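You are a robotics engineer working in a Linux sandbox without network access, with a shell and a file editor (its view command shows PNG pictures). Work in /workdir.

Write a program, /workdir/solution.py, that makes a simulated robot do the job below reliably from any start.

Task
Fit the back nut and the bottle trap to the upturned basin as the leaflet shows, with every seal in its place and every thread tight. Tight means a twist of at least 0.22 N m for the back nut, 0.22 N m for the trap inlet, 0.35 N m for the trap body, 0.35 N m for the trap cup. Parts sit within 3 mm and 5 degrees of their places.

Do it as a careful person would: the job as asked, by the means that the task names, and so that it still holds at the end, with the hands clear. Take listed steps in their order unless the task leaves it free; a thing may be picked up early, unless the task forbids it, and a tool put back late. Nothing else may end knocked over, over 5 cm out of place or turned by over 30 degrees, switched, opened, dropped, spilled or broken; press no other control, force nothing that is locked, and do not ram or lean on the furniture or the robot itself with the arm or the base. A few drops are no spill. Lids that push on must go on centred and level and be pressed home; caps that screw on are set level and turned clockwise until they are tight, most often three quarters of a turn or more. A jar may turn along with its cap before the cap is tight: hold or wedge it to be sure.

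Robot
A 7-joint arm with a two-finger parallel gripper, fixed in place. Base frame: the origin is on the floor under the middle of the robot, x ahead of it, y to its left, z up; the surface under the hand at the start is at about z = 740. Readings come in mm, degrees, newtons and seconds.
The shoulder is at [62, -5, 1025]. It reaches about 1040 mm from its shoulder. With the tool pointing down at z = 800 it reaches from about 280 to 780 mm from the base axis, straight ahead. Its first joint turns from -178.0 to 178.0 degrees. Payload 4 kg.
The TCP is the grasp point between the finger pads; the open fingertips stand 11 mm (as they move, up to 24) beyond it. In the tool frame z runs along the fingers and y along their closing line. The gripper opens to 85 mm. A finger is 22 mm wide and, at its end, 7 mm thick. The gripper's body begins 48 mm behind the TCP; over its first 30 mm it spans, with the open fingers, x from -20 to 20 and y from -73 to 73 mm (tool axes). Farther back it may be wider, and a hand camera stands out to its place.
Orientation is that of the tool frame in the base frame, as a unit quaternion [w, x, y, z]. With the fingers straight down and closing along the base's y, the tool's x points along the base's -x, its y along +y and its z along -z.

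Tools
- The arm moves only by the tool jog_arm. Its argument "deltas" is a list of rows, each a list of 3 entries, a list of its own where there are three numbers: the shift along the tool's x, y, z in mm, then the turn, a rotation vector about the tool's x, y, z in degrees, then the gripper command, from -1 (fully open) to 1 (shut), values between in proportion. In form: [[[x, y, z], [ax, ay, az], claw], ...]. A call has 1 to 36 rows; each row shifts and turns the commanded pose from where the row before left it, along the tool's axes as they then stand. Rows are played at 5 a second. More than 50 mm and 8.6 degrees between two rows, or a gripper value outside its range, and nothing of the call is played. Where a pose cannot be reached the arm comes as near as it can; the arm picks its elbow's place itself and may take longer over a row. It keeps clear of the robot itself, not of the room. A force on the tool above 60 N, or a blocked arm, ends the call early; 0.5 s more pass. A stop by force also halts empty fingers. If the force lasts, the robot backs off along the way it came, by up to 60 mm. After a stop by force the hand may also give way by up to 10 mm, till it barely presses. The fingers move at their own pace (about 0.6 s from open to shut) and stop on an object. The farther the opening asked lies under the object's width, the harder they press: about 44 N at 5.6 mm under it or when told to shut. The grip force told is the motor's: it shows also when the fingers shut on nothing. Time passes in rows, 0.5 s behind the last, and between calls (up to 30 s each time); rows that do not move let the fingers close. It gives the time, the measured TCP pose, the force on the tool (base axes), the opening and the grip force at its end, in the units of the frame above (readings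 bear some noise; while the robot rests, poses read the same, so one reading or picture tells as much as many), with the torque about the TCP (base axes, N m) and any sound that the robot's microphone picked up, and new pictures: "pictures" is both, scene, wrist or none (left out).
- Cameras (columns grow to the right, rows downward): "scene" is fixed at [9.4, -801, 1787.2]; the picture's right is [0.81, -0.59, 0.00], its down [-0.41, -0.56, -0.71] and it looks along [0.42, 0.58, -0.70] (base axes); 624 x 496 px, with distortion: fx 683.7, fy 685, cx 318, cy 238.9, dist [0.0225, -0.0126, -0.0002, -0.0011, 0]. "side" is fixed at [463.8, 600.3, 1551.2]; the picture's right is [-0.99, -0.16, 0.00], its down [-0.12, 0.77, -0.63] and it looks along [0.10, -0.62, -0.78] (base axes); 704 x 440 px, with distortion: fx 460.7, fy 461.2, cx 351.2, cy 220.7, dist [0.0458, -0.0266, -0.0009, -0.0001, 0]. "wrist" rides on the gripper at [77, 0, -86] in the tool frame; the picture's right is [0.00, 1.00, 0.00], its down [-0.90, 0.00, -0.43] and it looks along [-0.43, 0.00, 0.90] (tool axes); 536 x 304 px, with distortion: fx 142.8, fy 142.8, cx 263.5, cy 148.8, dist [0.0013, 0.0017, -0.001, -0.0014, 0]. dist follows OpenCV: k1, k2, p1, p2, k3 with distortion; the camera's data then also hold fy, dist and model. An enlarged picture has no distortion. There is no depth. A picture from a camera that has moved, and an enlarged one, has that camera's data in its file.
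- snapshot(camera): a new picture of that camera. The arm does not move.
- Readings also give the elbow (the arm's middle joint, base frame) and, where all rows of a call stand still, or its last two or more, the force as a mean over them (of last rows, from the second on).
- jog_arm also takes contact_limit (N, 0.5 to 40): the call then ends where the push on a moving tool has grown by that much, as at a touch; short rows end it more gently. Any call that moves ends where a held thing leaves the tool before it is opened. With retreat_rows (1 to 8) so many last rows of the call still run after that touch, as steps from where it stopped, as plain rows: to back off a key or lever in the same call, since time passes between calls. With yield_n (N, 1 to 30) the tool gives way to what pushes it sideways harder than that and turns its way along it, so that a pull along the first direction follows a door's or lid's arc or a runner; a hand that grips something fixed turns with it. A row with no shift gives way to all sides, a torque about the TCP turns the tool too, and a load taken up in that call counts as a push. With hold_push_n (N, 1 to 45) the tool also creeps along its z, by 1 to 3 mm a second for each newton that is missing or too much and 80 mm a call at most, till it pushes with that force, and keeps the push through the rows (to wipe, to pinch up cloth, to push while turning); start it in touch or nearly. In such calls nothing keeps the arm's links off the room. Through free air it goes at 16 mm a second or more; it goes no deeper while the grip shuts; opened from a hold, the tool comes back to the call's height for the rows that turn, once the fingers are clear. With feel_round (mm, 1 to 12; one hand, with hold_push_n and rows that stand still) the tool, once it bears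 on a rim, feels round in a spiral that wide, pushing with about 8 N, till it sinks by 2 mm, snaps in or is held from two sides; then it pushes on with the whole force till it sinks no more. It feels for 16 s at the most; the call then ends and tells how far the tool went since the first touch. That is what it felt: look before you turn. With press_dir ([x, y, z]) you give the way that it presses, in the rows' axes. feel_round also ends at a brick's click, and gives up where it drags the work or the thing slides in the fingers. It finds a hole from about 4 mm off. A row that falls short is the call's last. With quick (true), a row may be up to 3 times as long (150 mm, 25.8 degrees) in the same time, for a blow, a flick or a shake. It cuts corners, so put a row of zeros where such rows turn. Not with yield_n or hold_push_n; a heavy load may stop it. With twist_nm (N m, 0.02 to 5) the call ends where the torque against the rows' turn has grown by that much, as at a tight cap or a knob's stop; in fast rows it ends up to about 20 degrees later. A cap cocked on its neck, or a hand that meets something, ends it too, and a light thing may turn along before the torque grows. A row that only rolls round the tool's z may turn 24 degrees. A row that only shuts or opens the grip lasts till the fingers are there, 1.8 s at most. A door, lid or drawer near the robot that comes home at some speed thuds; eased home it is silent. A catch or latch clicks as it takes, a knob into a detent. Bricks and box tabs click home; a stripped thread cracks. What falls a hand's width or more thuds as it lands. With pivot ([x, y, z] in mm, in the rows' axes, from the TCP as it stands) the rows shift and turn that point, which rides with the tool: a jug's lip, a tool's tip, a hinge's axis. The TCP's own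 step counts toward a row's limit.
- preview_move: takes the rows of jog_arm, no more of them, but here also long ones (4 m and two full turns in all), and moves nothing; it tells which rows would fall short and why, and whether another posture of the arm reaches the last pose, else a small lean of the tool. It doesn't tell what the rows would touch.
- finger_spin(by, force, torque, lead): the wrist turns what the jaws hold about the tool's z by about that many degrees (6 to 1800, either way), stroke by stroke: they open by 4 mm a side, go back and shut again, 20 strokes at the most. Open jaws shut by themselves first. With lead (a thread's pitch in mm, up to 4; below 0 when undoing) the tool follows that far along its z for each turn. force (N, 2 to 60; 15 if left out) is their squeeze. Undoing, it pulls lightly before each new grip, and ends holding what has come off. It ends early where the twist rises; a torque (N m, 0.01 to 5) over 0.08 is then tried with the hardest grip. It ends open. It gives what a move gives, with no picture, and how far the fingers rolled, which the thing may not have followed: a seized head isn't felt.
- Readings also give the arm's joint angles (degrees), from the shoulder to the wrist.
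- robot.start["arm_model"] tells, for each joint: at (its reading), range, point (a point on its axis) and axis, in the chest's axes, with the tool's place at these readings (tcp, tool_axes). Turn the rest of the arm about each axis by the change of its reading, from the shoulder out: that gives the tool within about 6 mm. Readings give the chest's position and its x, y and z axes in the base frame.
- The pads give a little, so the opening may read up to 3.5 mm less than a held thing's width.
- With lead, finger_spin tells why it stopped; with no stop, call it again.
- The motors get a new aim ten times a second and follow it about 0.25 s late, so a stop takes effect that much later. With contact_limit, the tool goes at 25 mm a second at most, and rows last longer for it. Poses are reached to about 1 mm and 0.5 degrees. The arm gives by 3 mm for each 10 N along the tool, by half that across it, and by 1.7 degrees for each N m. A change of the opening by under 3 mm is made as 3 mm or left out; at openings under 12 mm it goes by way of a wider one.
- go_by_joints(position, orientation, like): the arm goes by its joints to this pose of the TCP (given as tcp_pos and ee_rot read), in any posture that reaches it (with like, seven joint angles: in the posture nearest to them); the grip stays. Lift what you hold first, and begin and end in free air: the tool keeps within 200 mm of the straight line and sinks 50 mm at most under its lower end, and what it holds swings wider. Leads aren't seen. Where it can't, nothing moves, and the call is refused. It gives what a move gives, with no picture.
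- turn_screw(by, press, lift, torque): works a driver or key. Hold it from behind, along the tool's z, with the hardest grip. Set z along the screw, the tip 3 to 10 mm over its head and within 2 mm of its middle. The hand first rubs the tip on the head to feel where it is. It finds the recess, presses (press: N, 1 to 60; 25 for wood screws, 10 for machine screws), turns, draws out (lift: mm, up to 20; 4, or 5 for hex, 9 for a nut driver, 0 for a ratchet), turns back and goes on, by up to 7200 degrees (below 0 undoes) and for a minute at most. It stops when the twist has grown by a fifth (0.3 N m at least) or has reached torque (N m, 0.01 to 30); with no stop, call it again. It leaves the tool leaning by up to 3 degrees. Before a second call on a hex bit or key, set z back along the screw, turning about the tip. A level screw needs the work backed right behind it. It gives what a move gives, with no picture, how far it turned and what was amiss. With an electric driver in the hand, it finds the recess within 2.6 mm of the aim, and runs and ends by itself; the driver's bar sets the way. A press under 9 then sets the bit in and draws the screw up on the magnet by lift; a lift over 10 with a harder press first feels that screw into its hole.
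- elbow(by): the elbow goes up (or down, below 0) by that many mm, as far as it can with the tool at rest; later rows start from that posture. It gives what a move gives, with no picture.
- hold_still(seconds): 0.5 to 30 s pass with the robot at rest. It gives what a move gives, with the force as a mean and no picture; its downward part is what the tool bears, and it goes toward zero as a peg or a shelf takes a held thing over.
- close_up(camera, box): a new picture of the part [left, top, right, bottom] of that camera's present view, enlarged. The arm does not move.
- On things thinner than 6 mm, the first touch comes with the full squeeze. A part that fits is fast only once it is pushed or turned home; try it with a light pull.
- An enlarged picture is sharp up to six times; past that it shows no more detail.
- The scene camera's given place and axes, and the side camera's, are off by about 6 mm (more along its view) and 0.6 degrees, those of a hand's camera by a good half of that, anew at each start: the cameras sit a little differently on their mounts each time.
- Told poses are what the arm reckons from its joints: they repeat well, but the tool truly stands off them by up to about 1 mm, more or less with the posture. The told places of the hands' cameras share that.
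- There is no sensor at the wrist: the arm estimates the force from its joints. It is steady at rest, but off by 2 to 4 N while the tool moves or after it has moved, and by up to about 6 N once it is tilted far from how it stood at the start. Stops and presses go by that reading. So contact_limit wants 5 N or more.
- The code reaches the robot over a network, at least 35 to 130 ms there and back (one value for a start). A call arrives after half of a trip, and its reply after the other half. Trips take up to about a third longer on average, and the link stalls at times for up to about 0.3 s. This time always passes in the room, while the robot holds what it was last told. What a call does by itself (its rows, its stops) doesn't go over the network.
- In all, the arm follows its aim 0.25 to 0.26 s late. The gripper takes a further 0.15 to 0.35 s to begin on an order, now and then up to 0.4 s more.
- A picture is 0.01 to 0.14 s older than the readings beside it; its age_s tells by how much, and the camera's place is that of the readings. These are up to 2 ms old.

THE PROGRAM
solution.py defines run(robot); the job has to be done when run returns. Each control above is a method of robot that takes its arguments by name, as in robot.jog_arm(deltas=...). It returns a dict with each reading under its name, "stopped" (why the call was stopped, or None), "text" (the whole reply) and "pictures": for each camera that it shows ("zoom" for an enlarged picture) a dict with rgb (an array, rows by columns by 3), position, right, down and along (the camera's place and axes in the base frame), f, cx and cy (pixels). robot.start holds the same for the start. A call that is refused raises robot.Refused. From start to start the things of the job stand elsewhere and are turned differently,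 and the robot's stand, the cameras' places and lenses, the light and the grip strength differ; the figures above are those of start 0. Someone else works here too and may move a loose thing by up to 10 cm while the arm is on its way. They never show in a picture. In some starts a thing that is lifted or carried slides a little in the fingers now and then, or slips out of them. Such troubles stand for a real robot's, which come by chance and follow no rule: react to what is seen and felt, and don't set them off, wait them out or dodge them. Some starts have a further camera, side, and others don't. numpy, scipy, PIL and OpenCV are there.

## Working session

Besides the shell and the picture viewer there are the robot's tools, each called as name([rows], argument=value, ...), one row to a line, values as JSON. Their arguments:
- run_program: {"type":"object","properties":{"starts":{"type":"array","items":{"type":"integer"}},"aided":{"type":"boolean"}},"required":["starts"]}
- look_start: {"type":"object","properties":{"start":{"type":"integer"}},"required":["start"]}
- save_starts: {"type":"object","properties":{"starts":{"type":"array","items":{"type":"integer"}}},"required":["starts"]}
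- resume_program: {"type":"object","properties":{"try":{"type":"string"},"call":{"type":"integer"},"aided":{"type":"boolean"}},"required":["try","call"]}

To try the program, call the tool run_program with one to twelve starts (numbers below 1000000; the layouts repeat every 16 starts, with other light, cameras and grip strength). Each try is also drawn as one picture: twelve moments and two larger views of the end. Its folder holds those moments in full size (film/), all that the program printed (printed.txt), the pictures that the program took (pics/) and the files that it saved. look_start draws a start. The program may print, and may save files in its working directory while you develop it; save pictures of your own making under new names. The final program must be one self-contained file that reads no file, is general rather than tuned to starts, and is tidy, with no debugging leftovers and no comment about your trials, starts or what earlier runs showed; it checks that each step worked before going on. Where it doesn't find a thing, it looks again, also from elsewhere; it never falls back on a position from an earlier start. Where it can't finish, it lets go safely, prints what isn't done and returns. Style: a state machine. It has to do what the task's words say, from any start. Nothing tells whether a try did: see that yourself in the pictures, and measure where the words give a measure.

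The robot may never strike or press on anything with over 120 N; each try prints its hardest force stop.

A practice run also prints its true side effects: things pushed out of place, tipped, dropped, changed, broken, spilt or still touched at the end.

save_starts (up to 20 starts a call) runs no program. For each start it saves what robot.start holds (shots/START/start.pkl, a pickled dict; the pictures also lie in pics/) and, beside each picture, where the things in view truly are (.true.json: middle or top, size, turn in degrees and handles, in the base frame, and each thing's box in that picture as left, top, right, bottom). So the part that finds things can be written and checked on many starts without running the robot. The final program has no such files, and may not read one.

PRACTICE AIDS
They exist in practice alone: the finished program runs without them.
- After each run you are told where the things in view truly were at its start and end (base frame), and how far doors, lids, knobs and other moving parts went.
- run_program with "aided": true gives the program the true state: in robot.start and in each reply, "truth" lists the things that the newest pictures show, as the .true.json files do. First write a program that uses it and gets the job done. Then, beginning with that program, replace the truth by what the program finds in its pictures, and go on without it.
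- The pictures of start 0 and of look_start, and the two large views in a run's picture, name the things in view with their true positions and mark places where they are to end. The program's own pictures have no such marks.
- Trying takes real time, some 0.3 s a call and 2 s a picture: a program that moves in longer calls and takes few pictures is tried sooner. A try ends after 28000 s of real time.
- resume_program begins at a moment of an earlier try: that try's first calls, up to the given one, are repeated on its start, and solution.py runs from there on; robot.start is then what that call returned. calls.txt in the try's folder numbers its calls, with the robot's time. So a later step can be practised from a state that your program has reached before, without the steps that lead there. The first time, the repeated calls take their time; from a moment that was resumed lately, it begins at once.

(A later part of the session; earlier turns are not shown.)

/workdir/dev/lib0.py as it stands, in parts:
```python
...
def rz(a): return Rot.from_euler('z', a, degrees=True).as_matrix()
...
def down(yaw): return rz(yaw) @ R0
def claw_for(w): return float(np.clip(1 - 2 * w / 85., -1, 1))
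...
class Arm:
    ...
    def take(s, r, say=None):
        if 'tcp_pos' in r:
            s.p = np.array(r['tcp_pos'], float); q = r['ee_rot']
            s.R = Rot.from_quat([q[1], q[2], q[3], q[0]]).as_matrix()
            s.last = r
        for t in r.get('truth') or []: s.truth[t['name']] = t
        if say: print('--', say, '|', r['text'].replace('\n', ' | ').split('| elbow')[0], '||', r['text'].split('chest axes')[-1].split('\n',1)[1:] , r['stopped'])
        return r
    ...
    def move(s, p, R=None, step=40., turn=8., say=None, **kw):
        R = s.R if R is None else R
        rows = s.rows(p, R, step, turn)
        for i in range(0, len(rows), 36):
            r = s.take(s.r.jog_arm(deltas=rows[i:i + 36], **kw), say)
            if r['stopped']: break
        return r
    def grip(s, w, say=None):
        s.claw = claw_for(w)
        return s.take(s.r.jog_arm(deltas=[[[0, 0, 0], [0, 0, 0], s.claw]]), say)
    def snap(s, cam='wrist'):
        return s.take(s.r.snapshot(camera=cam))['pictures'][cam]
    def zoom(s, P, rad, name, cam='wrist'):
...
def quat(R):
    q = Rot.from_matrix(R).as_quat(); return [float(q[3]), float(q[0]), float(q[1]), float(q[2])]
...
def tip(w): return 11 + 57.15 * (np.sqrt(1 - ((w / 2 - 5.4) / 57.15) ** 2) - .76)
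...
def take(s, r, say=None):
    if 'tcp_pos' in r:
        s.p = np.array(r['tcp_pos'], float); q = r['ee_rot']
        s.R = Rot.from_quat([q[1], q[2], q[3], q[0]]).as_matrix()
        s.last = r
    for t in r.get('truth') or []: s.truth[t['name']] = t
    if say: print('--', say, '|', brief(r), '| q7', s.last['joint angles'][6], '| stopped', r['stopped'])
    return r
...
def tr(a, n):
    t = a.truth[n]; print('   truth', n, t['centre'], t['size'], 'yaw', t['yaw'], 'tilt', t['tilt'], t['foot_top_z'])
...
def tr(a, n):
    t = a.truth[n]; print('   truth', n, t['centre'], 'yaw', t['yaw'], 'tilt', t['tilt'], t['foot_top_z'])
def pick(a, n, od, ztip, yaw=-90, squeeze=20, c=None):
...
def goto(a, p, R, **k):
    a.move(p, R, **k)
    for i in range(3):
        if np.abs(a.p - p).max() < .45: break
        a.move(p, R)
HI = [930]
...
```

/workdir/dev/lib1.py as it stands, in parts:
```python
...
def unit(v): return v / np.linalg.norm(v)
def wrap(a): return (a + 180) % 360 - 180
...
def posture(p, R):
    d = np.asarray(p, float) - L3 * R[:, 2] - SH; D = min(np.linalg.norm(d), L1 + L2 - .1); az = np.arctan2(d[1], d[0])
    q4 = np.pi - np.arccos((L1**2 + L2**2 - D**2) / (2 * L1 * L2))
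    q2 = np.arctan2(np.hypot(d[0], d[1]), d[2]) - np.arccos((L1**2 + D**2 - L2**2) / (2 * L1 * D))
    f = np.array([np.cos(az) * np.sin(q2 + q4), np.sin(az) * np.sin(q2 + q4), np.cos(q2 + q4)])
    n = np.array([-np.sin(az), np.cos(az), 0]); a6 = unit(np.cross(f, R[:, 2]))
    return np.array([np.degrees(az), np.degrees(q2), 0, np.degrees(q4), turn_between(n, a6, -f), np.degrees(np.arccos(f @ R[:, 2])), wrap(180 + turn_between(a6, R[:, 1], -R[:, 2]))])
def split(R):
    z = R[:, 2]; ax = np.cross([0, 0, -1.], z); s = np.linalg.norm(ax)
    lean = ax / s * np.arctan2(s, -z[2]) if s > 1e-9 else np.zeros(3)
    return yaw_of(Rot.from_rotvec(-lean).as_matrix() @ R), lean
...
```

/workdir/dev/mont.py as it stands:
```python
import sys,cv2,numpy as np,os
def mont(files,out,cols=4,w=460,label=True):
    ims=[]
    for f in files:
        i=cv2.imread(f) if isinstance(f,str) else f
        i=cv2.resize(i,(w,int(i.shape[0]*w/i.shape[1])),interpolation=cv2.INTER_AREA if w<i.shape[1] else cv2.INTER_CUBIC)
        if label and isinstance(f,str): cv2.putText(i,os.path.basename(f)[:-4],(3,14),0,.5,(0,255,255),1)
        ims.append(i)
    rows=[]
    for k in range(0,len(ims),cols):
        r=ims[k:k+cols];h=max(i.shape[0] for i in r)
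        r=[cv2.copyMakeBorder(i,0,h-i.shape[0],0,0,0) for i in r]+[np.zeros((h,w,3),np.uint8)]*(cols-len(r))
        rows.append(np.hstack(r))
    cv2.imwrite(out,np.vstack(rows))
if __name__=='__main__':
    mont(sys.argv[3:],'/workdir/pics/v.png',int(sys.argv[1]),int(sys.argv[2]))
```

resume_program(try="runs/017_start3", call=115, aided=true)

```text
start 3: the program ran to its end; ended at 346 s after 20 calls; force stops 0; side effects: none; picture: runs/021_start3/film.png
truly, at the start (base frame, mm): thick black washer middle [518.0, 160.0, 764.0], turned -71.0 degrees; white washer middle [570.0, 284.0, 762.0], turned -71.0 degrees; blue seal middle [765.0, 62.0, 745.0], turned -83.0 degrees; red seal middle [485.0, 255.0, 762.0], turned -71.0 degrees; dip tube middle [698.0, -261.0, 770.0], turned -155.0 degrees; green seal middle [688.0, 220.0, 762.0], turned -71.0 degrees; back nut middle [645.0, 334.0, 759.0], turned -150.0 degrees; trap inlet middle [365.0, -53.0, 763.0], turned 72.0 degrees; trap body middle [468.0, -341.0, 767.0], turned 173.0 degrees; trap cup middle [409.0, -225.0, 764.0], turned 34.0 degrees; seal board middle [586.0, 237.0, 751.0], turned -71.0 degrees
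truly, at the end (base frame, mm): thick black washer middle [618.0, -49.0, 814.0], turned -70.0 degrees; white washer middle [618.0, -49.0, 820.0], turned -71.0 degrees; blue seal middle [617.0, -50.0, 853.0], turned -79.0 degrees; red seal middle [485.0, 255.0, 762.0], turned -71.0 degrees; dip tube middle [698.0, -261.0, 770.0], turned -155.0 degrees; green seal middle [688.0, 220.0, 762.0], turned -71.0 degrees; back nut middle [618.0, -50.0, 829.0], turned -150.0 degrees; trap inlet middle [618.0, -50.0, 866.0], turned 132.0 degrees; trap body middle [468.0, -341.0, 767.0], turned 173.0 degrees; trap cup middle [409.0, -225.0, 764.0], turned 34.0 degrees
   truth trap body [468.0, -341.0, 767.0] yaw 173.0 tilt 90 [740.0, 794.0]
   truth dip tube [698.0, -261.0, 770.0] yaw -155.0 tilt 0 [740.0, 800.0]
   truth trap cup [409.0, -225.0, 764.0] yaw 34.0 tilt 0 [740.0, 788.0]
```

```bash
cd /workdir; python dev/mont.py 3 536 runs/021_start3/body?.png runs/021_start3/tube?.png runs/021_start3/cup?.png
```

```text
(no output)
```

View /workdir/pics/v.png

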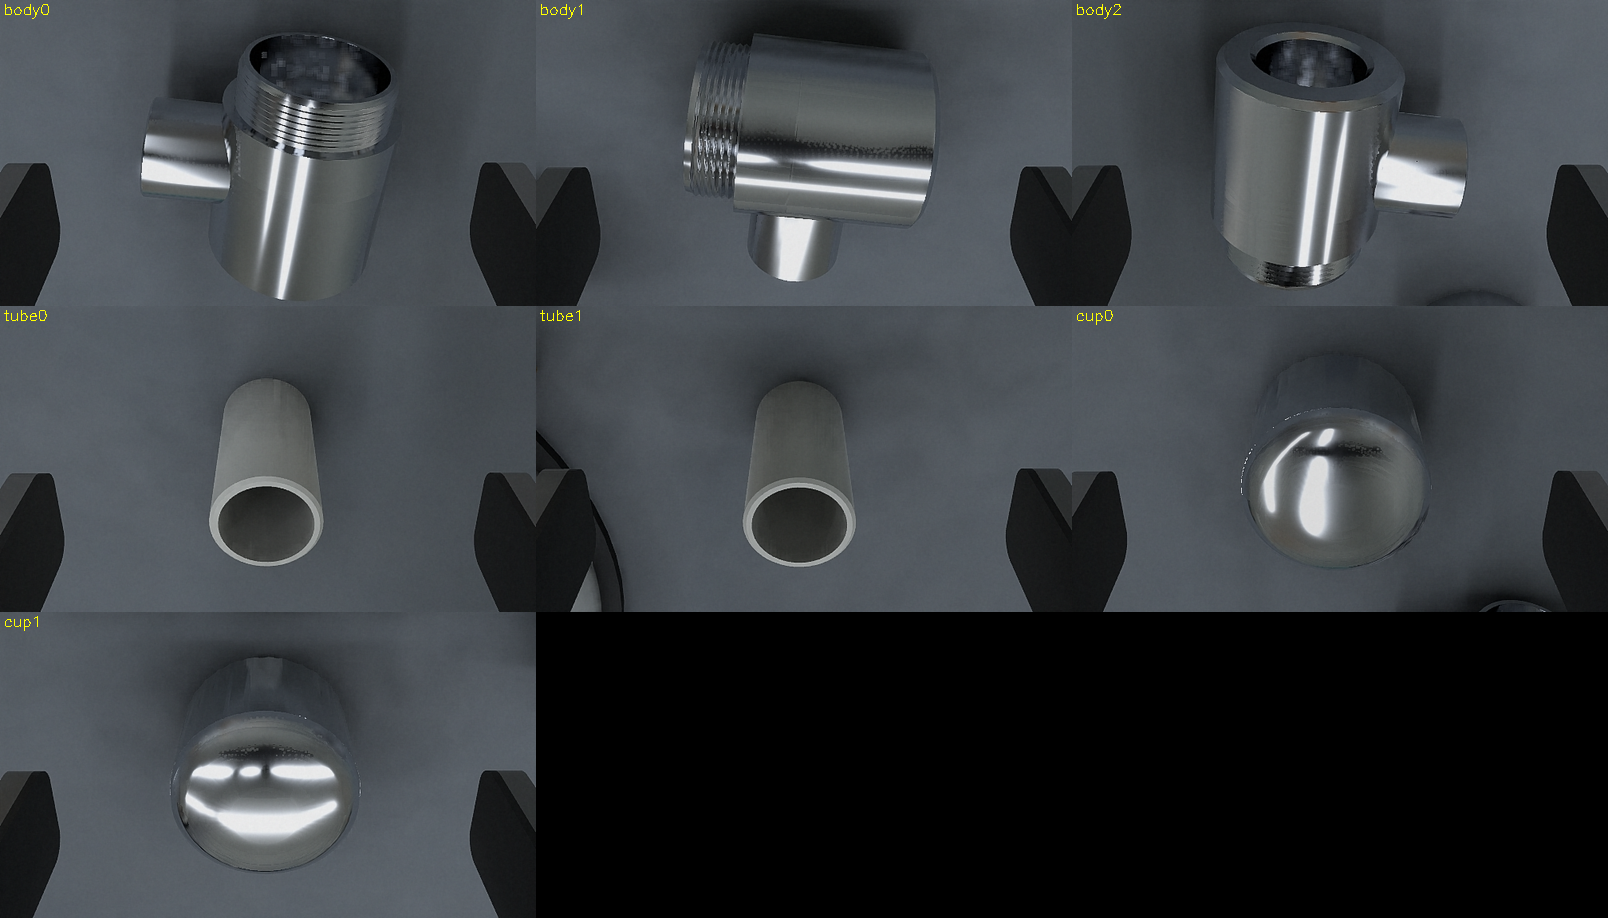

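```bash
cd /workdir; cat > dev/e15.py <<'EOF'
def spin(a,n,tq,N,cnt=4):
    for k in range(cnt):
        r=a.take(a.r.finger_spin(by=1440,force=20,torque=tq,lead=2.3),'spin')
        a.zoom(a.p-[0,0,20],45,N+'_s%d'%(k)); tr(a,n)
        if 'rose' in r['text']: break
    a.claw=claw_for(a.last['grip_width'])
def run(robot):
    a = Arm(robot); a.claw=-1; a.n=116; S=np.array([618.3,-50.2,0]); Z=np.array([0,0,1.])
    a.move([618,-50,960]); a.move([500,-250,960],down(-90)); a.snap(); a.fixed={'scene':a.snap('scene'),'side':a.snap('side')}
    n='trap body'; t=a.truth[n]; c=np.array(t['centre']); o=rz(t['yaw'])[:,0]; u=rz(t['yaw']-90)[:,0]; al=np.radians(35)
    z=-(np.cos(al)*Z+np.sin(al)*u); x=np.cos(al)*u-np.sin(al)*Z; R=np.c_[x,np.cross(z,x),z]; P=c+2*u+2*z
    print(posture(P,R))
    a.move(P-z*60+[0,0,60],R); a.move(P-z*60,R); goto(a,P,R,step=15); a.zoom(c,50,'f0')
    a.grip(0,'grip'); a.zoom(c,50,'f1'); tr(a,n); Rg=a.R.copy(); Pg=a.p.copy()
    a.move(P+[0,0,110],R,say='up'); a.zoom(a.p,50,'f2'); tr(a,n)
    Q=np.array([540,-380,777.]); d=unit(Q*[1,1,0]); z2=np.cos(al)*d-np.sin(al)*Z; x2=np.cos(al)*Z+np.sin(al)*d; R2=np.c_[x2,np.cross(z2,x2),z2]
    print(posture(Q,R2))
    a.move(Q+[0,0,110],R2,say='turned'); a.zoom(a.p,50,'f3'); tr(a,n)
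    a.move(Q+[0,0,12],R2); a.move(Q-[0,0,10],R2,step=2,contact_limit=6,say='down'); a.zoom(a.p,50,'f4'); tr(a,n)
    a.grip(85); a.move(a.p-z2*60,R2,step=15); a.zoom(Q,50,'f5'); tr(a,n)
    t=a.truth[n]; o=rz(t['yaw'])[:,0]; c=np.array(t['centre'])-11.5*o
    a.move(a.p+[0,0,80]); yaw=t['yaw']; yaw=yaw if wrap(yaw)<-10 else yaw-180
    HI[0]=990; p0=pick(a,n,48,796.5,yaw=yaw,c=c); off=p0[2]-740; R=down(yaw+wrap(-90-t['yaw']))
    a.move([S[0],S[1],990],R); goto(a,np.array([S[0],S[1],890+off+6]),R)
    a.zoom(S+[0,0,910],50,'b_1'); tr(a,n)
    a.move([S[0],S[1],850+off],R,step=2,contact_limit=6,say='down'); print('bottom',a.p[2]-off); a.zoom(S+[0,0,910],50,'b_2'); tr(a,n)
    spin(a,n,.5,'b'); a.move([S[0],S[1],1010]); a.move([S[0],S[1],1010],down(-90)); a.zoom(S+[0,0,930],40,'b_t'); a.zoom(S+[0,0,900],60,'b_u','side')
    top=a.truth[n]['foot_top_z'][1]; HI[0]=1030
    n='dip tube'; p0=pick(a,n,31.6,782); off=p0[2]-740; R=down(-90)
    a.move([S[0],S[1],1030],R); goto(a,np.array([S[0],S[1],top+off+6]),R); a.zoom(S+[0,0,950],45,'t_1'); tr(a,n)
    for f in (6,20,38):
        a.move([S[0],S[1],870+off],R,step=2,contact_limit=f,say='down'); print('bottom',a.p[2]-off); a.zoom(S+[0,0,940],45,'t_%02d'%f); tr(a,n)
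        goto(a,a.p+[0,0,.01],R)
    a.grip(45); a.move([S[0],S[1],1030]); a.zoom(S+[0,0,940],45,'t_t'); tr(a,n); a.zoom(S+[0,0,920],60,'t_u','side')
    top=a.truth[n]['foot_top_z'][1]
    n='trap cup'; p0=pick(a,n,58,760); off=p0[2]-740
    a.move([S[0],S[1],1030],R); goto(a,np.array([S[0],S[1],top+off+6]),R); a.zoom(S+[0,0,960],50,'c_1'); tr(a,n)
    a.move([S[0],S[1],890+off],R,step=2,contact_limit=6,say='down'); print('bottom',a.p[2]-off); a.zoom(S+[0,0,950],50,'c_2'); tr(a,n)
    spin(a,n,.5,'c'); a.move([S[0],S[1],1040]); a.zoom(S+[0,0,920],80,'c_u','side'); tr(a,'trap body'); tr(a,'trap inlet')
EOF
cat dev/lib0.py dev/lib1.py dev/e15.py > solution.py
```

```text
(no output)
```

resume_program(try="runs/017_start3", call=115, aided=true)

```text
start 3: the program ran to its end; ended at 710 s after 105 calls; force stops 2, the hardest at 74 N; side effects: none; picture: runs/022_start3/film.png
truly, at the start (base frame, mm): thick black washer middle [518.0, 160.0, 764.0], turned -71.0 degrees; white washer middle [570.0, 284.0, 762.0], turned -71.0 degrees; blue seal middle [765.0, 62.0, 745.0], turned -83.0 degrees; red seal middle [485.0, 255.0, 762.0], turned -71.0 degrees; dip tube middle [698.0, -261.0, 770.0], turned -155.0 degrees; green seal middle [688.0, 220.0, 762.0], turned -71.0 degrees; back nut middle [645.0, 334.0, 759.0], turned -150.0 degrees; trap inlet middle [365.0, -53.0, 763.0], turned 72.0 degrees; trap body middle [468.0, -341.0, 767.0], turned 173.0 degrees; trap cup middle [409.0, -225.0, 764.0], turned 34.0 degrees; seal board middle [586.0, 237.0, 751.0], turned -71.0 degrees
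truly, at the end (base frame, mm): thick black washer middle [618.0, -49.0, 814.0], turned -70.0 degrees; white washer middle [618.0, -49.0, 820.0], turned -71.0 degrees; red seal middle [485.0, 255.0, 762.0], turned -71.0 degrees; dip tube middle [767.0, -299.0, 770.0], turned -163.0 degrees; green seal middle [688.0, 220.0, 762.0], turned -71.0 degrees; back nut middle [618.0, -50.0, 829.0], turned -150.0 degrees; trap inlet middle [618.0, -50.0, 868.0], turned -40.0 degrees; trap body middle [716.0, -268.0, 765.0], turned -32.0 degrees; trap cup middle [611.0, -43.0, 887.0], turned 40.0 degrees; leaflet middle [918.0, -66.0, 873.0], turned -88.0 degrees; seal board middle [586.0, 237.0, 751.0], turned -71.0 degrees
-268.0, 765.0] yaw -32.0 tilt 90 [728.0, 802.0]
#174 grip dip tube | p[727.7, -239.0, 927.6] | F[-0.9, -0.9, -1.4] | M[0.07, -0.08, 0.05] | w11.6 | g0.1 | q7 -69.9
   truth dip tube [767.0, -299.0, 770.0] yaw -163.0 tilt 0 [740.0, 800.0]
#182 down | p[618.7, -50.6, 1056.0] | F[-0.6, -0.9, -0.3] | M[0.1, 0.01, -0.11] | w11.6 | g0.1 | q7 -54.9
bottom 868.4
   truth dip tube [767.0, -299.0, 770.0] yaw -163.0 tilt 0 [740.0, 800.0]
#185 down | p[618.4, -49.4, 1057.2] | F[-0.9, -0.7, -1.7] | M[0.04, -0.04, -0.15] | w11.6 | g0.1 | q7 -55.0
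bottom 869.6
   truth dip tube [767.0, -299.0, 770.0] yaw -163.0 tilt 0 [740.0, 800.0]
#188 down | p[618.8, -50.4, 1058.2] | F[-1.3, 0.6, -1.6] | M[-0.11, -0.21, 0.08] | w11.6 | g0.0 | q7 -55.3
bottom 870.6
   truth dip tube [767.0, -299.0, 770.0] yaw -163.0 tilt 0 [740.0, 800.0]
   truth dip tube [767.0, -299.0, 770.0] yaw -163.0 tilt 0 [740.0, 800.0]
#200 grip trap cup | p[409.1, -224.4, 780.2] | F[1.2, -1.4, 0.8] | M[0.23, 0.13, 0.18] | w58.1 | g31.4 | q7 0.9
   truth trap cup [619.0, -58.0, 886.0] yaw 29.0 tilt 10 [856.0, 916.0]
#209 down | p[619.2, -54.0, 870.1] | F[-6.1, -0.2, -0.8] | M[0.09, -0.3, 0.05] | w63.9 | g29.4 | stops so far: 2, the hardest at 74 N | stopped in row 7: TOUCH | q7 -45.0
bottom 829.9
   truth trap cup [619.0, -57.0, 889.0] yaw 29.0 tilt 10 [859.0, 919.0]
#211 spin | p[618.6, -48.9, 875.6] | F[0.2, 0.6, -2.0] | M[-0.08, 0.0, -0.01] | w79.6 | g0.0 | stops so far: 2, the hardest at 74 N | fingers rolled: 830.0 | strokes: 6 | q7 -157.1
   truth trap cup [609.0, -46.0, 886.0] yaw -83.0 tilt 12 [854.0, 917.0]
#213 spin | p[616.8, -49.6, 880.0] | F[-2.1, 1.6, -0.6] | M[-0.3, -0.28, 0.05] | w71.1 | g0.0 | stops so far: 2, the hardest at 74 N | fingers rolled: 900.0 | strokes: 6 | q7 -157.6
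   truth trap cup [609.0, -47.0, 886.0] yaw 137.0 tilt 9 [856.0, 915.0]
#215 spin | p[620.9, -46.4, 884.8] | F[-2.0, -0.5, -1.0] | M[0.07, -0.18, 0.07] | w71.1 | g0.0 | stops so far: 2, the hardest at 74 N | fingers rolled: 900.0 | strokes: 6 | q7 -159.0
   truth trap cup [613.0, -42.0, 887.0] yaw 104.0 tilt 11 [857.0, 918.0]
#217 spin | p[616.6, -47.0, 889.2] | F[0.9, -1.8, -0.8] | M[0.17, 0.14, 0.01] | w72.1 | g0.0 | stops so far: 2, the hardest at 74 N | fingers rolled: 900.0 | strokes: 6 | q7 -158.7
   truth trap cup [611.0, -43.0, 887.0] yaw 40.0 tilt 11 [857.0, 917.0]
   truth trap body [716.0, -268.0, 765.0] yaw -32.0 tilt 90 [728.0, 802.0]
   truth trap inlet [618.0, -50.0, 868.0] yaw -40.0 tilt 0 [844.0, 891.0]
```

```bash
cd /workdir; cut -c1-260 runs/022_start3/printed.txt | head -30; python dev/mont.py 3 536 runs/022_start3/f?.png runs/022_start3/b_[12].png runs/022_start3/b_s0.png
```

```text
[-20.88  49.23   0.   104.07  66.25  37.47  45.8 ]
#128 grip | p[468.4, -340.2, 765.5] | F[0.6, 0.6, 0.3] | M[-0.05, 0.12, -0.06] | w76.8 | g31.4 | q7 56.2
   truth trap body [468.0, -341.0, 767.0] yaw 173.0 tilt 90 [740.0, 794.0]
#130 up | p[467.4, -339.9, 875.7] | F[1.7, 0.2, -3.0] | M[-0.02, 0.28, -0.27] | w76.8 | g31.8 | q7 69.3
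   truth trap body [467.0, -341.0, 877.0] yaw 173.0 tilt 90 [850.0, 905.0]
[ -40.65   54.64    0.    122.41 -174.27   52.06  179.64]
#132 turned | p[537.2, -376.5, 886.4] | F[1.2, 1.7, -2.5] | M[-0.22, 0.08, -0.12] | w76.8 | g32.8 | out of reach, approached as far as the arm can: row 32 (row 32: joint 5, 7 at its end (1 is at the shoulder); short by 3.0 mm and 7.0 degrees) | q7 174.0
   truth trap body [536.0, -375.0, 885.0] yaw 44.0 tilt 11 [843.0, 928.0]
#135 down | p[538.9, -375.9, 865.5] | F[2.6, 1.7, -2.2] | M[-0.31, 0.07, -0.23] | w0.0 | g11.3 | heard: thud | stopped in row 7: the held thing left the tool; the commanded pose is now the measured one | q7 175.8
   truth trap body [716.0, -268.0, 765.0] yaw -32.0 tilt 90 [728.0, 802.0]
   truth trap body [716.0, -268.0, 765.0] yaw -32.0 tilt 90 [728.0, 802.0]
#146 grip trap body | p[706.5, -262.0, 819.7] | F[0.7, -2.5, 1.3] | M[0.46, 0.06, -0.01] | w28.6 | g0.2 | q7 5.2
   truth trap body [716.0, -268.0, 765.0] yaw -32.0 tilt 90 [728.0, 802.0]
#155 down | p[617.3, -49.6, 930.6] | F[0.1, -0.3, -1.1] | M[0.08, -0.01, 0.14] | w28.6 | g0.1 | q7 -49.0
bottom 850.9
   truth trap body [716.0, -268.0, 765.0] yaw -32.0 tilt 90 [728.0, 802.0]
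#157 spin | p[617.3, -49.6, 930.6] | F[0.3, -0.3, -1.2] | M[0.09, 0.02, 0.14] | w0.0 | g23.2 | fingers rolled: 0.0 | strokes: 0 | stopped: the jaws are shut, and hold nothing | q7 -49.0
   truth trap body [716.0, -268.0, 765.0] yaw -32.0 tilt 90 [728.0, 802.0]
#159 spin | p[617.3, -49.6, 930.6] | F[0.3, -0.3, -1.1] | M[0.08, 0.01, 0.13] | w0.0 | g23.5 | fingers rolled: 0.0 | strokes: 0 | stopped: the jaws are shut, and hold nothing | q7 -49.0
   truth trap body [716.0, -268.0, 765.0] yaw -32.0 tilt 90 [728.0, 802.0]
#161 spin | p[617.3, -49.6, 930.6] | F[0.1, -0.2, -1.1] | M[0.07, 0.0, 0.14] | w0.0 | g23.3 | fingers rolled: 0.0 | strokes: 0 | stopped: the jaws are shut, and hold nothing | q7 -49.0
   truth trap body [716.0, -268.0, 765.0] yaw -32.0 tilt 90 [728.0, 802.0]
#163 spin | p[617.2, -49.6, 930.6] | F[0.2, -0.4, -1.1] | M[0.09, 0.0, 0.14] | w0.0 | g23.3 | fingers rolled: 0.0 | strokes: 0 | stopped: the jaws are shut, and hold nothing | q7 -49.0
   truth trap body [716.0, -268.0, 765.0] yaw -32.0 tilt 90 [728.0, 802.0]
#174 grip dip tube | p[727.7, -239.0, 927.6] | F[-0.9, -0.9, -1.4] | M[0.07, -0.08, 0.05] | w11.6 | g0.1 | q7 -69.9
   truth dip tube [767.0, -299.0, 770.0] yaw -163.0 tilt 0 [740.0, 800.0]
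#182 down | p[618.7, -50.6, 1056.0] | F[-0.6, -0.9, -0.3] | M[0.1, 0.01, -0.11] | w11.6 | g0.1 | q7 -54.9
bottom 868.4
   truth dip tube [767.0, -299.0, 770.0] yaw -163.0 tilt 0 [740.0, 800.0]
#185 down | p[618.4, -49.4, 1057.2] | F[-0.9, -0.7, -1.7] | M[0.04, -0.04, -0.15] | w11.6 | g0.1 | q7 -55.0
```

View /workdir/pics/v.png

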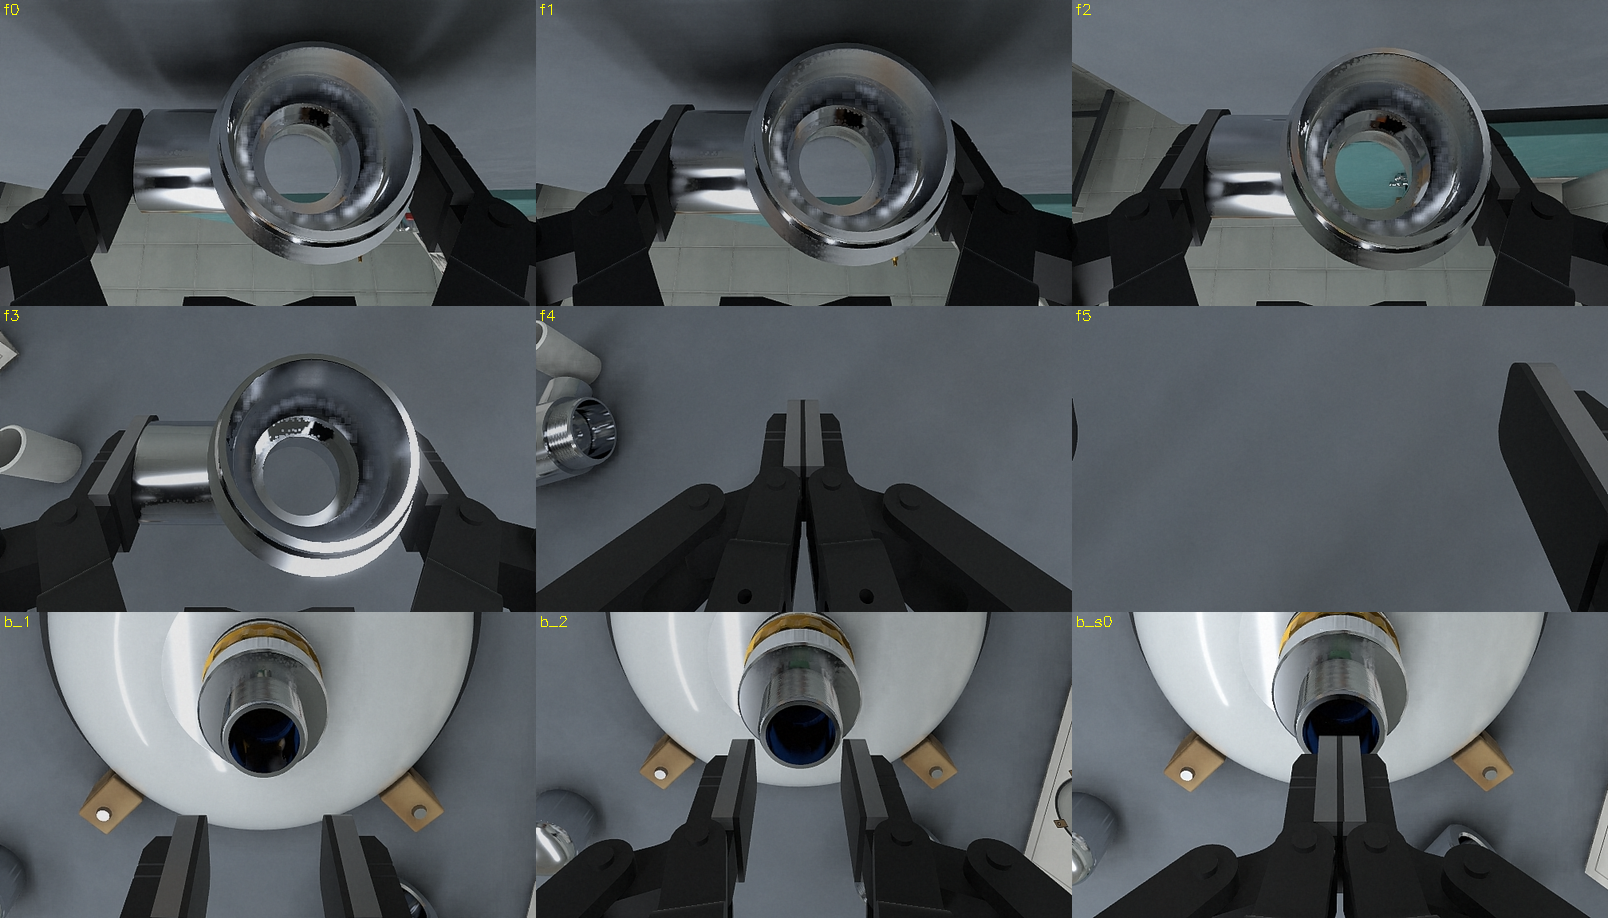

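```bash
cd /workdir; python - <<'EOF'
s=open('dev/e15.py').read()
s=s.replace("a.move(P+[0,0,110],R,say='up')","a.move(P+[0,0,45],R,say='up')")
s=s.replace("Q=np.array([540,-380,777.]); d=unit(Q*[1,1,0]);","Q=np.array([520,-360,777.]); d=-u;")
s=s.replace("z2=np.cos(al)*d-np.sin(al)*Z; x2=np.cos(al)*Z+np.sin(al)*d;","d=u; z2=np.cos(al)*d-np.sin(al)*Z; x2=np.cos(al)*Z+np.sin(al)*d;")
s=s.replace("a.move(Q+[0,0,110],R2,say='turned')","a.move(Q+[0,0,35],R2,say='turned')")
s=s.replace("    a.grip(85); a.move(a.p-z2*60","    assert a.truth[n]['tilt']<5\n    a.grip(85); a.move(a.p-z2*60")
s=s.replace("a.zoom(S+[0,0,910],50,'b_1'); tr(a,n)","a.zoom(S+[0,0,910],50,'b_1'); tr(a,n); assert a.last['grip_width']>40")
s=s.replace("a.zoom(S+[0,0,950],45,'t_1'); tr(a,n)","a.zoom(S+[0,0,950],45,'t_1'); tr(a,n); assert a.last['grip_width']>25")
open('dev/e15.py','w').write(s)
EOF
cat dev/lib0.py dev/lib1.py dev/e15.py > solution.py
```

```text
(no output)
```

resume_program(try="runs/017_start3", call=115, aided=true)

```text
start 3: the program ran to its end; ended at 586 s after 96 calls; force stops 0; side effects: none; picture: runs/023_start3/film.png
truly, at the start (base frame, mm): thick black washer middle [518.0, 160.0, 764.0], turned -71.0 degrees; white washer middle [570.0, 284.0, 762.0], turned -71.0 degrees; blue seal middle [765.0, 62.0, 745.0], turned -83.0 degrees; red seal middle [485.0, 255.0, 762.0], turned -71.0 degrees; dip tube middle [698.0, -261.0, 770.0], turned -155.0 degrees; green seal middle [688.0, 220.0, 762.0], turned -71.0 degrees; back nut middle [645.0, 334.0, 759.0], turned -150.0 degrees; trap inlet middle [365.0, -53.0, 763.0], turned 72.0 degrees; trap body middle [468.0, -341.0, 767.0], turned 173.0 degrees; trap cup middle [409.0, -225.0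, 764.0], turned 34.0 degrees; seal board middle [586.0, 237.0, 751.0], turned -71.0 degrees
truly, at the end (base frame, mm): thick black washer middle [618.0, -49.0, 814.0], turned -70.0 degrees; white washer middle [618.0, -49.0, 820.0], turned -71.0 degrees; red seal middle [485.0, 255.0, 762.0], turned -71.0 degrees; dip tube middle [619.0, -49.0, 927.0], turned -152.0 degrees; green seal middle [688.0, 220.0, 762.0], turned -71.0 degrees; back nut middle [618.0, -50.0, 829.0], turned -150.0 degrees; trap inlet middle [618.0, -50.0, 866.0], turned 128.0 degrees; trap body middle [619.0, -38.0, 903.0], turned 87.0 degrees; trap cup middle [618.0, -50.0, 951.0], turned -146.0 degrees; leaflet middle [918.0, -66.0, 873.0], turned -88.0 degrees; seal board middle [586.0, 237.0, 751.0], turned -71.0 degrees
8
   truth trap body [618.0, -60.0, 925.0] yaw -90.0 tilt 2 [889.0, 961.0]
#156 down | p[617.9, -50.4, 956.7] | F[-0.1, -0.9, -1.0] | M[0.18, 0.1, 0.11] | w47.3 | g31.3 | stopped in row 13: TOUCH | q7 -84.2
bottom 879.0
   truth trap body [618.0, -61.0, 908.0] yaw -90.0 tilt 0 [873.0, 943.0]
#158 spin | p[618.1, -49.5, 952.3] | F[-1.7, -0.3, 0.7] | M[0.01, -0.21, 0.02] | w70.7 | g0.0 | fingers rolled: 820.0 | strokes: 6 | q7 -166.0
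   truth trap body [607.0, -48.0, 903.0] yaw 171.0 tilt 0 [868.0, 938.0]
#160 spin | p[618.0, -49.1, 951.9] | F[-0.9, -0.6, 1.0] | M[0.04, -0.16, 0.08] | w71.1 | g0.1 | fingers rolled: 71.0 | strokes: 3 | stopped: the twist at the wrist rose to the torque asked for | q7 -81.3
   truth trap body [619.0, -38.0, 903.0] yaw 87.0 tilt 0 [868.0, 938.0]
#171 grip dip tube | p[698.3, -261.0, 806.1] | F[0.4, -0.1, -0.2] | M[-0.05, 0.03, 0.09] | w31.3 | g31.6 | q7 107.1
   truth dip tube [618.0, -49.0, 974.0] yaw -154.0 tilt 1 [944.0, 1004.0]
#179 down | p[618.0, -50.4, 963.4] | F[1.7, 0.5, -1.4] | M[0.0, 0.34, 0.25] | w31.3 | g31.6 | stopped in row 29: TOUCH | q7 88.3
bottom 897.3
   truth dip tube [618.0, -49.0, 927.0] yaw -154.0 tilt 0 [897.0, 957.0]
#185 down | p[618.0, -50.5, 963.1] | F[-0.2, -1.3, 1.0] | M[0.23, 0.21, -0.01] | w31.3 | g32.7 | stopped in row 9: TOUCH | q7 88.3
bottom 897.0
   truth dip tube [618.0, -49.0, 927.0] yaw -154.0 tilt 0 [897.0, 957.0]
#188 down | p[618.5, -50.7, 961.4] | F[-10.1, -0.9, 36.8] | M[0.28, 0.48, 0.13] | w31.3 | g32.3 | q7 87.6
bottom 895.3
   truth dip tube [618.0, -50.0, 927.0] yaw -152.0 tilt 0 [897.0, 957.0]
   truth dip tube [619.0, -49.0, 927.0] yaw -152.0 tilt 0 [897.0, 957.0]
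#200 grip trap cup | p[408.6, -225.1, 780.2] | F[0.0, -0.3, -0.6] | M[0.1, -0.05, 0.13] | w58.1 | g31.7 | q7 111.4
   truth trap cup [618.0, -50.0, 987.0] yaw 34.0 tilt 0 [963.0, 1011.0]
#206 down | p[618.0, -49.7, 972.5] | F[-0.5, -0.1, -0.1] | M[0.06, -0.05, 0.16] | w58.1 | g32.1 | stopped in row 18: TOUCH | q7 87.3
bottom 932.3
   truth trap cup [618.0, -50.0, 956.0] yaw 34.0 tilt 0 [932.0, 980.0]
#208 spin | p[618.0, -50.0, 968.9] | F[-0.4, -1.1, 1.0] | M[0.08, -0.02, 0.08] | w72.8 | g0.1 | fingers rolled: 884.0 | strokes: 7 | stopped: the twist at the wrist rose to the torque asked for | q7 -25.6
   truth trap cup [618.0, -50.0, 951.0] yaw -146.0 tilt 0 [927.0, 975.0]
   truth trap body [619.0, -38.0, 903.0] yaw 87.0 tilt 0 [868.0, 938.0]
   truth trap inlet [618.0, -50.0, 866.0] yaw 128.0 tilt 0 [843.0, 890.0]
```

```bash
cd /workdir; cut -c1-220 runs/023_start3/printed.txt | head -16; cd runs/023_start3;  python ../../dev/mont.py 4 450 f4.png f5.png b_1.png b_2.png b_t.png b_u.png t_1.png t_06.png t_t.png t_u.png c_1.png c_2.png c_u.png
```

```text
[-20.88  49.23   0.   104.07  66.25  37.47  45.8 ]
#128 grip | p[467.5, -339.7, 765.7] | F[2.1, 0.3, 0.0] | M[0.05, 0.21, -0.19] | w76.8 | g31.8 | q7 56.0
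   truth trap body [467.0, -341.0, 767.0] yaw 173.0 tilt 90 [740.0, 794.0]
#130 up | p[467.9, -340.0, 811.0] | F[2.9, -0.4, -2.3] | M[0.16, 0.44, -0.4] | w76.8 | g32.0 | q7 61.9
   truth trap body [468.0, -341.0, 812.0] yaw 173.0 tilt 90 [785.0, 839.0]
[-54.95  94.57   0.     1.91 -40.67 122.66 127.77]
#132 turned | p[517.1, -357.2, 811.6] | F[-0.5, -3.4, -4.1] | M[0.46, -0.08, 0.2] | w76.8 | g32.0 | out of reach, approached as far as the arm can: row 12 (row 12: joint 6 at its end (1 is at the shoulder); short by 4.0 
   truth trap body [517.0, -359.0, 810.0] yaw 172.0 tilt 4 [773.0, 847.0]
#135 down | p[515.2, -354.3, 780.3] | F[-0.5, -3.1, -2.7] | M[0.5, 0.0, 0.25] | w76.8 | g31.6 | stopped in row 21: TOUCH | q7 127.0
   truth trap body [515.0, -356.0, 776.0] yaw 172.0 tilt 2 [740.0, 812.0]
   truth trap body [515.0, -355.0, 775.0] yaw 171.0 tilt 0 [740.0, 810.0]
#147 grip trap body | p[525.8, -356.4, 817.7] | F[-0.1, -0.3, -1.0] | M[0.17, -0.01, 0.02] | w47.3 | g31.6 | q7 -138.8
   truth trap body [618.0, -60.0, 925.0] yaw -90.0 tilt 2 [889.0, 961.0]
#156 down | p[617.9, -50.4, 956.7] | F[-0.1, -0.9, -1.0] | M[0.18, 0.1, 0.11] | w47.3 | g31.3 | stopped in row 13: TOUCH | q7 -84.2
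bottom 879.0
   truth trap body [618.0, -61.0, 908.0] yaw -90.0 tilt 0 [873.0, 943.0]
```

View /workdir/pics/v.png

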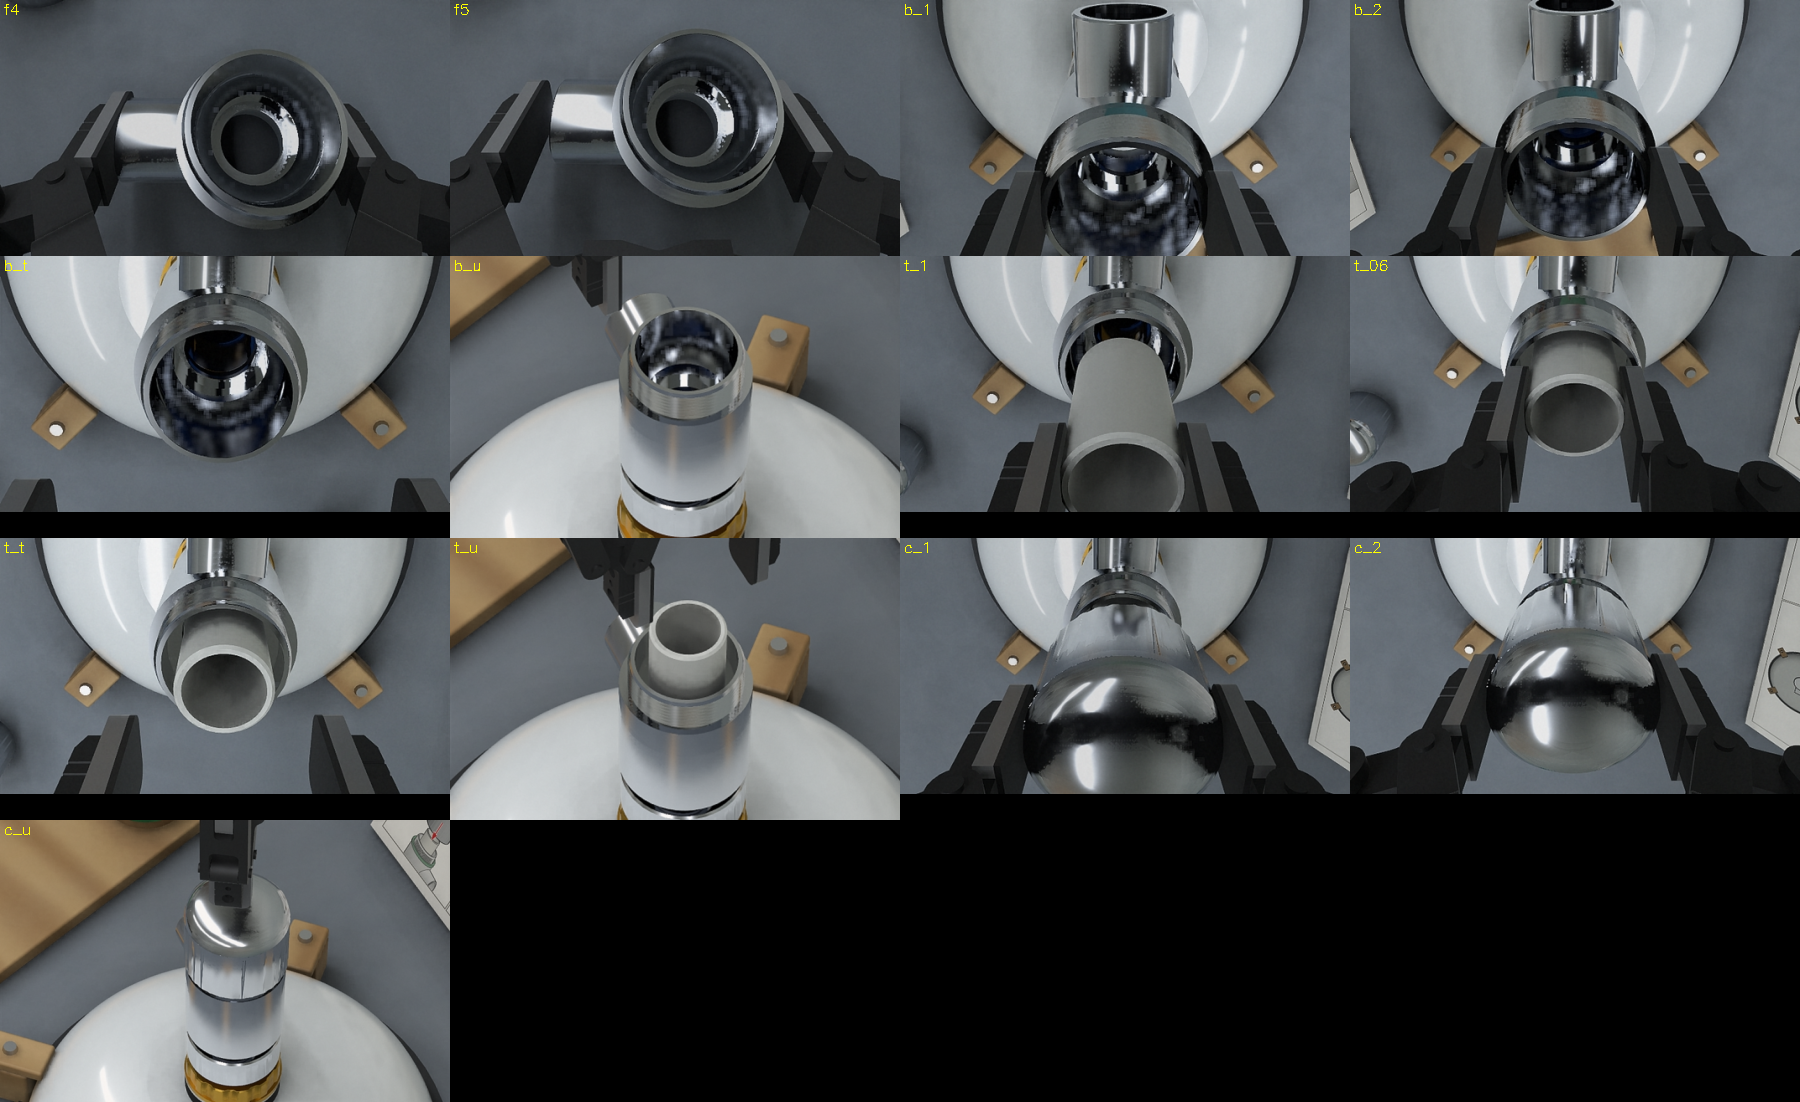

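```bash
cd /workdir
cat > dev/e16.py <<'EOF'
Z=np.array([0,0,1.])
def wg(r): return '%.1f/%.1f'%(r['grip_width'],r['grip_force'])+(' STOP('+r['stopped'][17:45]+')' if r['stopped'] else '')
def st(a,n,c): t=a.truth[n]; return '[%+d %+d z%d t%d]'%(t['centre'][0]-c[0],t['centre'][1]-c[1],t['centre'][2],t['tilt'])
def scoop(a,n,rp,phi,wd,N):
    c=np.array(a.truth[n]['centre'])*[1,1,0]; d=-unit(c); ph=np.radians(phi); w=18
    z=-(np.cos(ph)*Z+np.sin(ph)*d); e=-np.cos(ph)*d+np.sin(ph)*Z; R=np.c_[np.cross(e,z),e,z]
    P=lambda r,h: c+d*r+Z*h+e*w/2-z*tip(w)
    low=752+7*np.sin(ph)
    a.grip(w); a.move(P(rp+8,800),R); goto(a,P(rp+8,low+6),R,step=10)
    a.move(P(rp+8,low-5),R,step=2,contact_limit=5); h=a.p[2]-P(0,0)[2]; s='%s phi%d touch %.1f'%(n[:3],phi,h-low); h+=.7
    a.move(P(rp+8,h),R); a.move(P(rp-1.2,h),R,step=2); a.zoom(c+Z*762,40,N+'a'); s+=' in %s h%.1f'%(st(a,n,c),a.p[2]-P(0,0)[2])
    a.move(P(rp-2,763),R,step=1.5); a.zoom(c+Z*762,40,N+'b'); s+=' up '+st(a,n,c)
    r=a.grip(wd); a.zoom(c+Z*762,40,N+'c'); s+=' shut %s %s'%(wg(r),st(a,n,c))
    r=a.move(a.p+Z*60,R,step=10); a.zoom(c+Z*822,40,N+'d'); s+=' lift %s %s'%(wg(r),st(a,n,c))
    r=a.take(a.r.hold_still(seconds=5)); a.snap(); s+=' hold %s %s'%(wg(r),st(a,n,c))
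    if a.truth[n]['centre'][2]>800:
        dc=(c-np.array(a.truth[n]['centre']))*[1,1,0]; a.move(a.p+dc-Z*50,R); a.move(a.p-Z*25,R,step=2,contact_limit=5); a.grip(w); a.move(a.p+d*3+Z*1,R); a.move(a.p+Z*40+d*10,R)
    a.snap(); print(s,'back',st(a,n,c))
def run(robot):
    a = Arm(robot); T=dict(a.truth); k0=int(sum(T['red seal']['centre']))
    a.take(robot.go_by_joints(position=[500,50,950], orientation=quat(down(-90)), like=[7,25,0,75,0,80,83]))
    for n,rp in [('red seal',19.75),('green seal',26.5)]:
        R=down(-90); N=n.split()[0]; c=a.truth[n]['centre']
        a.move([a.p[0],a.p[1],900]); a.move([c[0]-50,c[1],900],R); a.snap()
        for k in range(2):
            if a.truth[n]['tilt']>2: break
            scoop(a,n,rp,35,0,N+str(k))
EOF
cat dev/lib0.py dev/lib1.py dev/e16.py > solution.py
```

```text
(no output)
```

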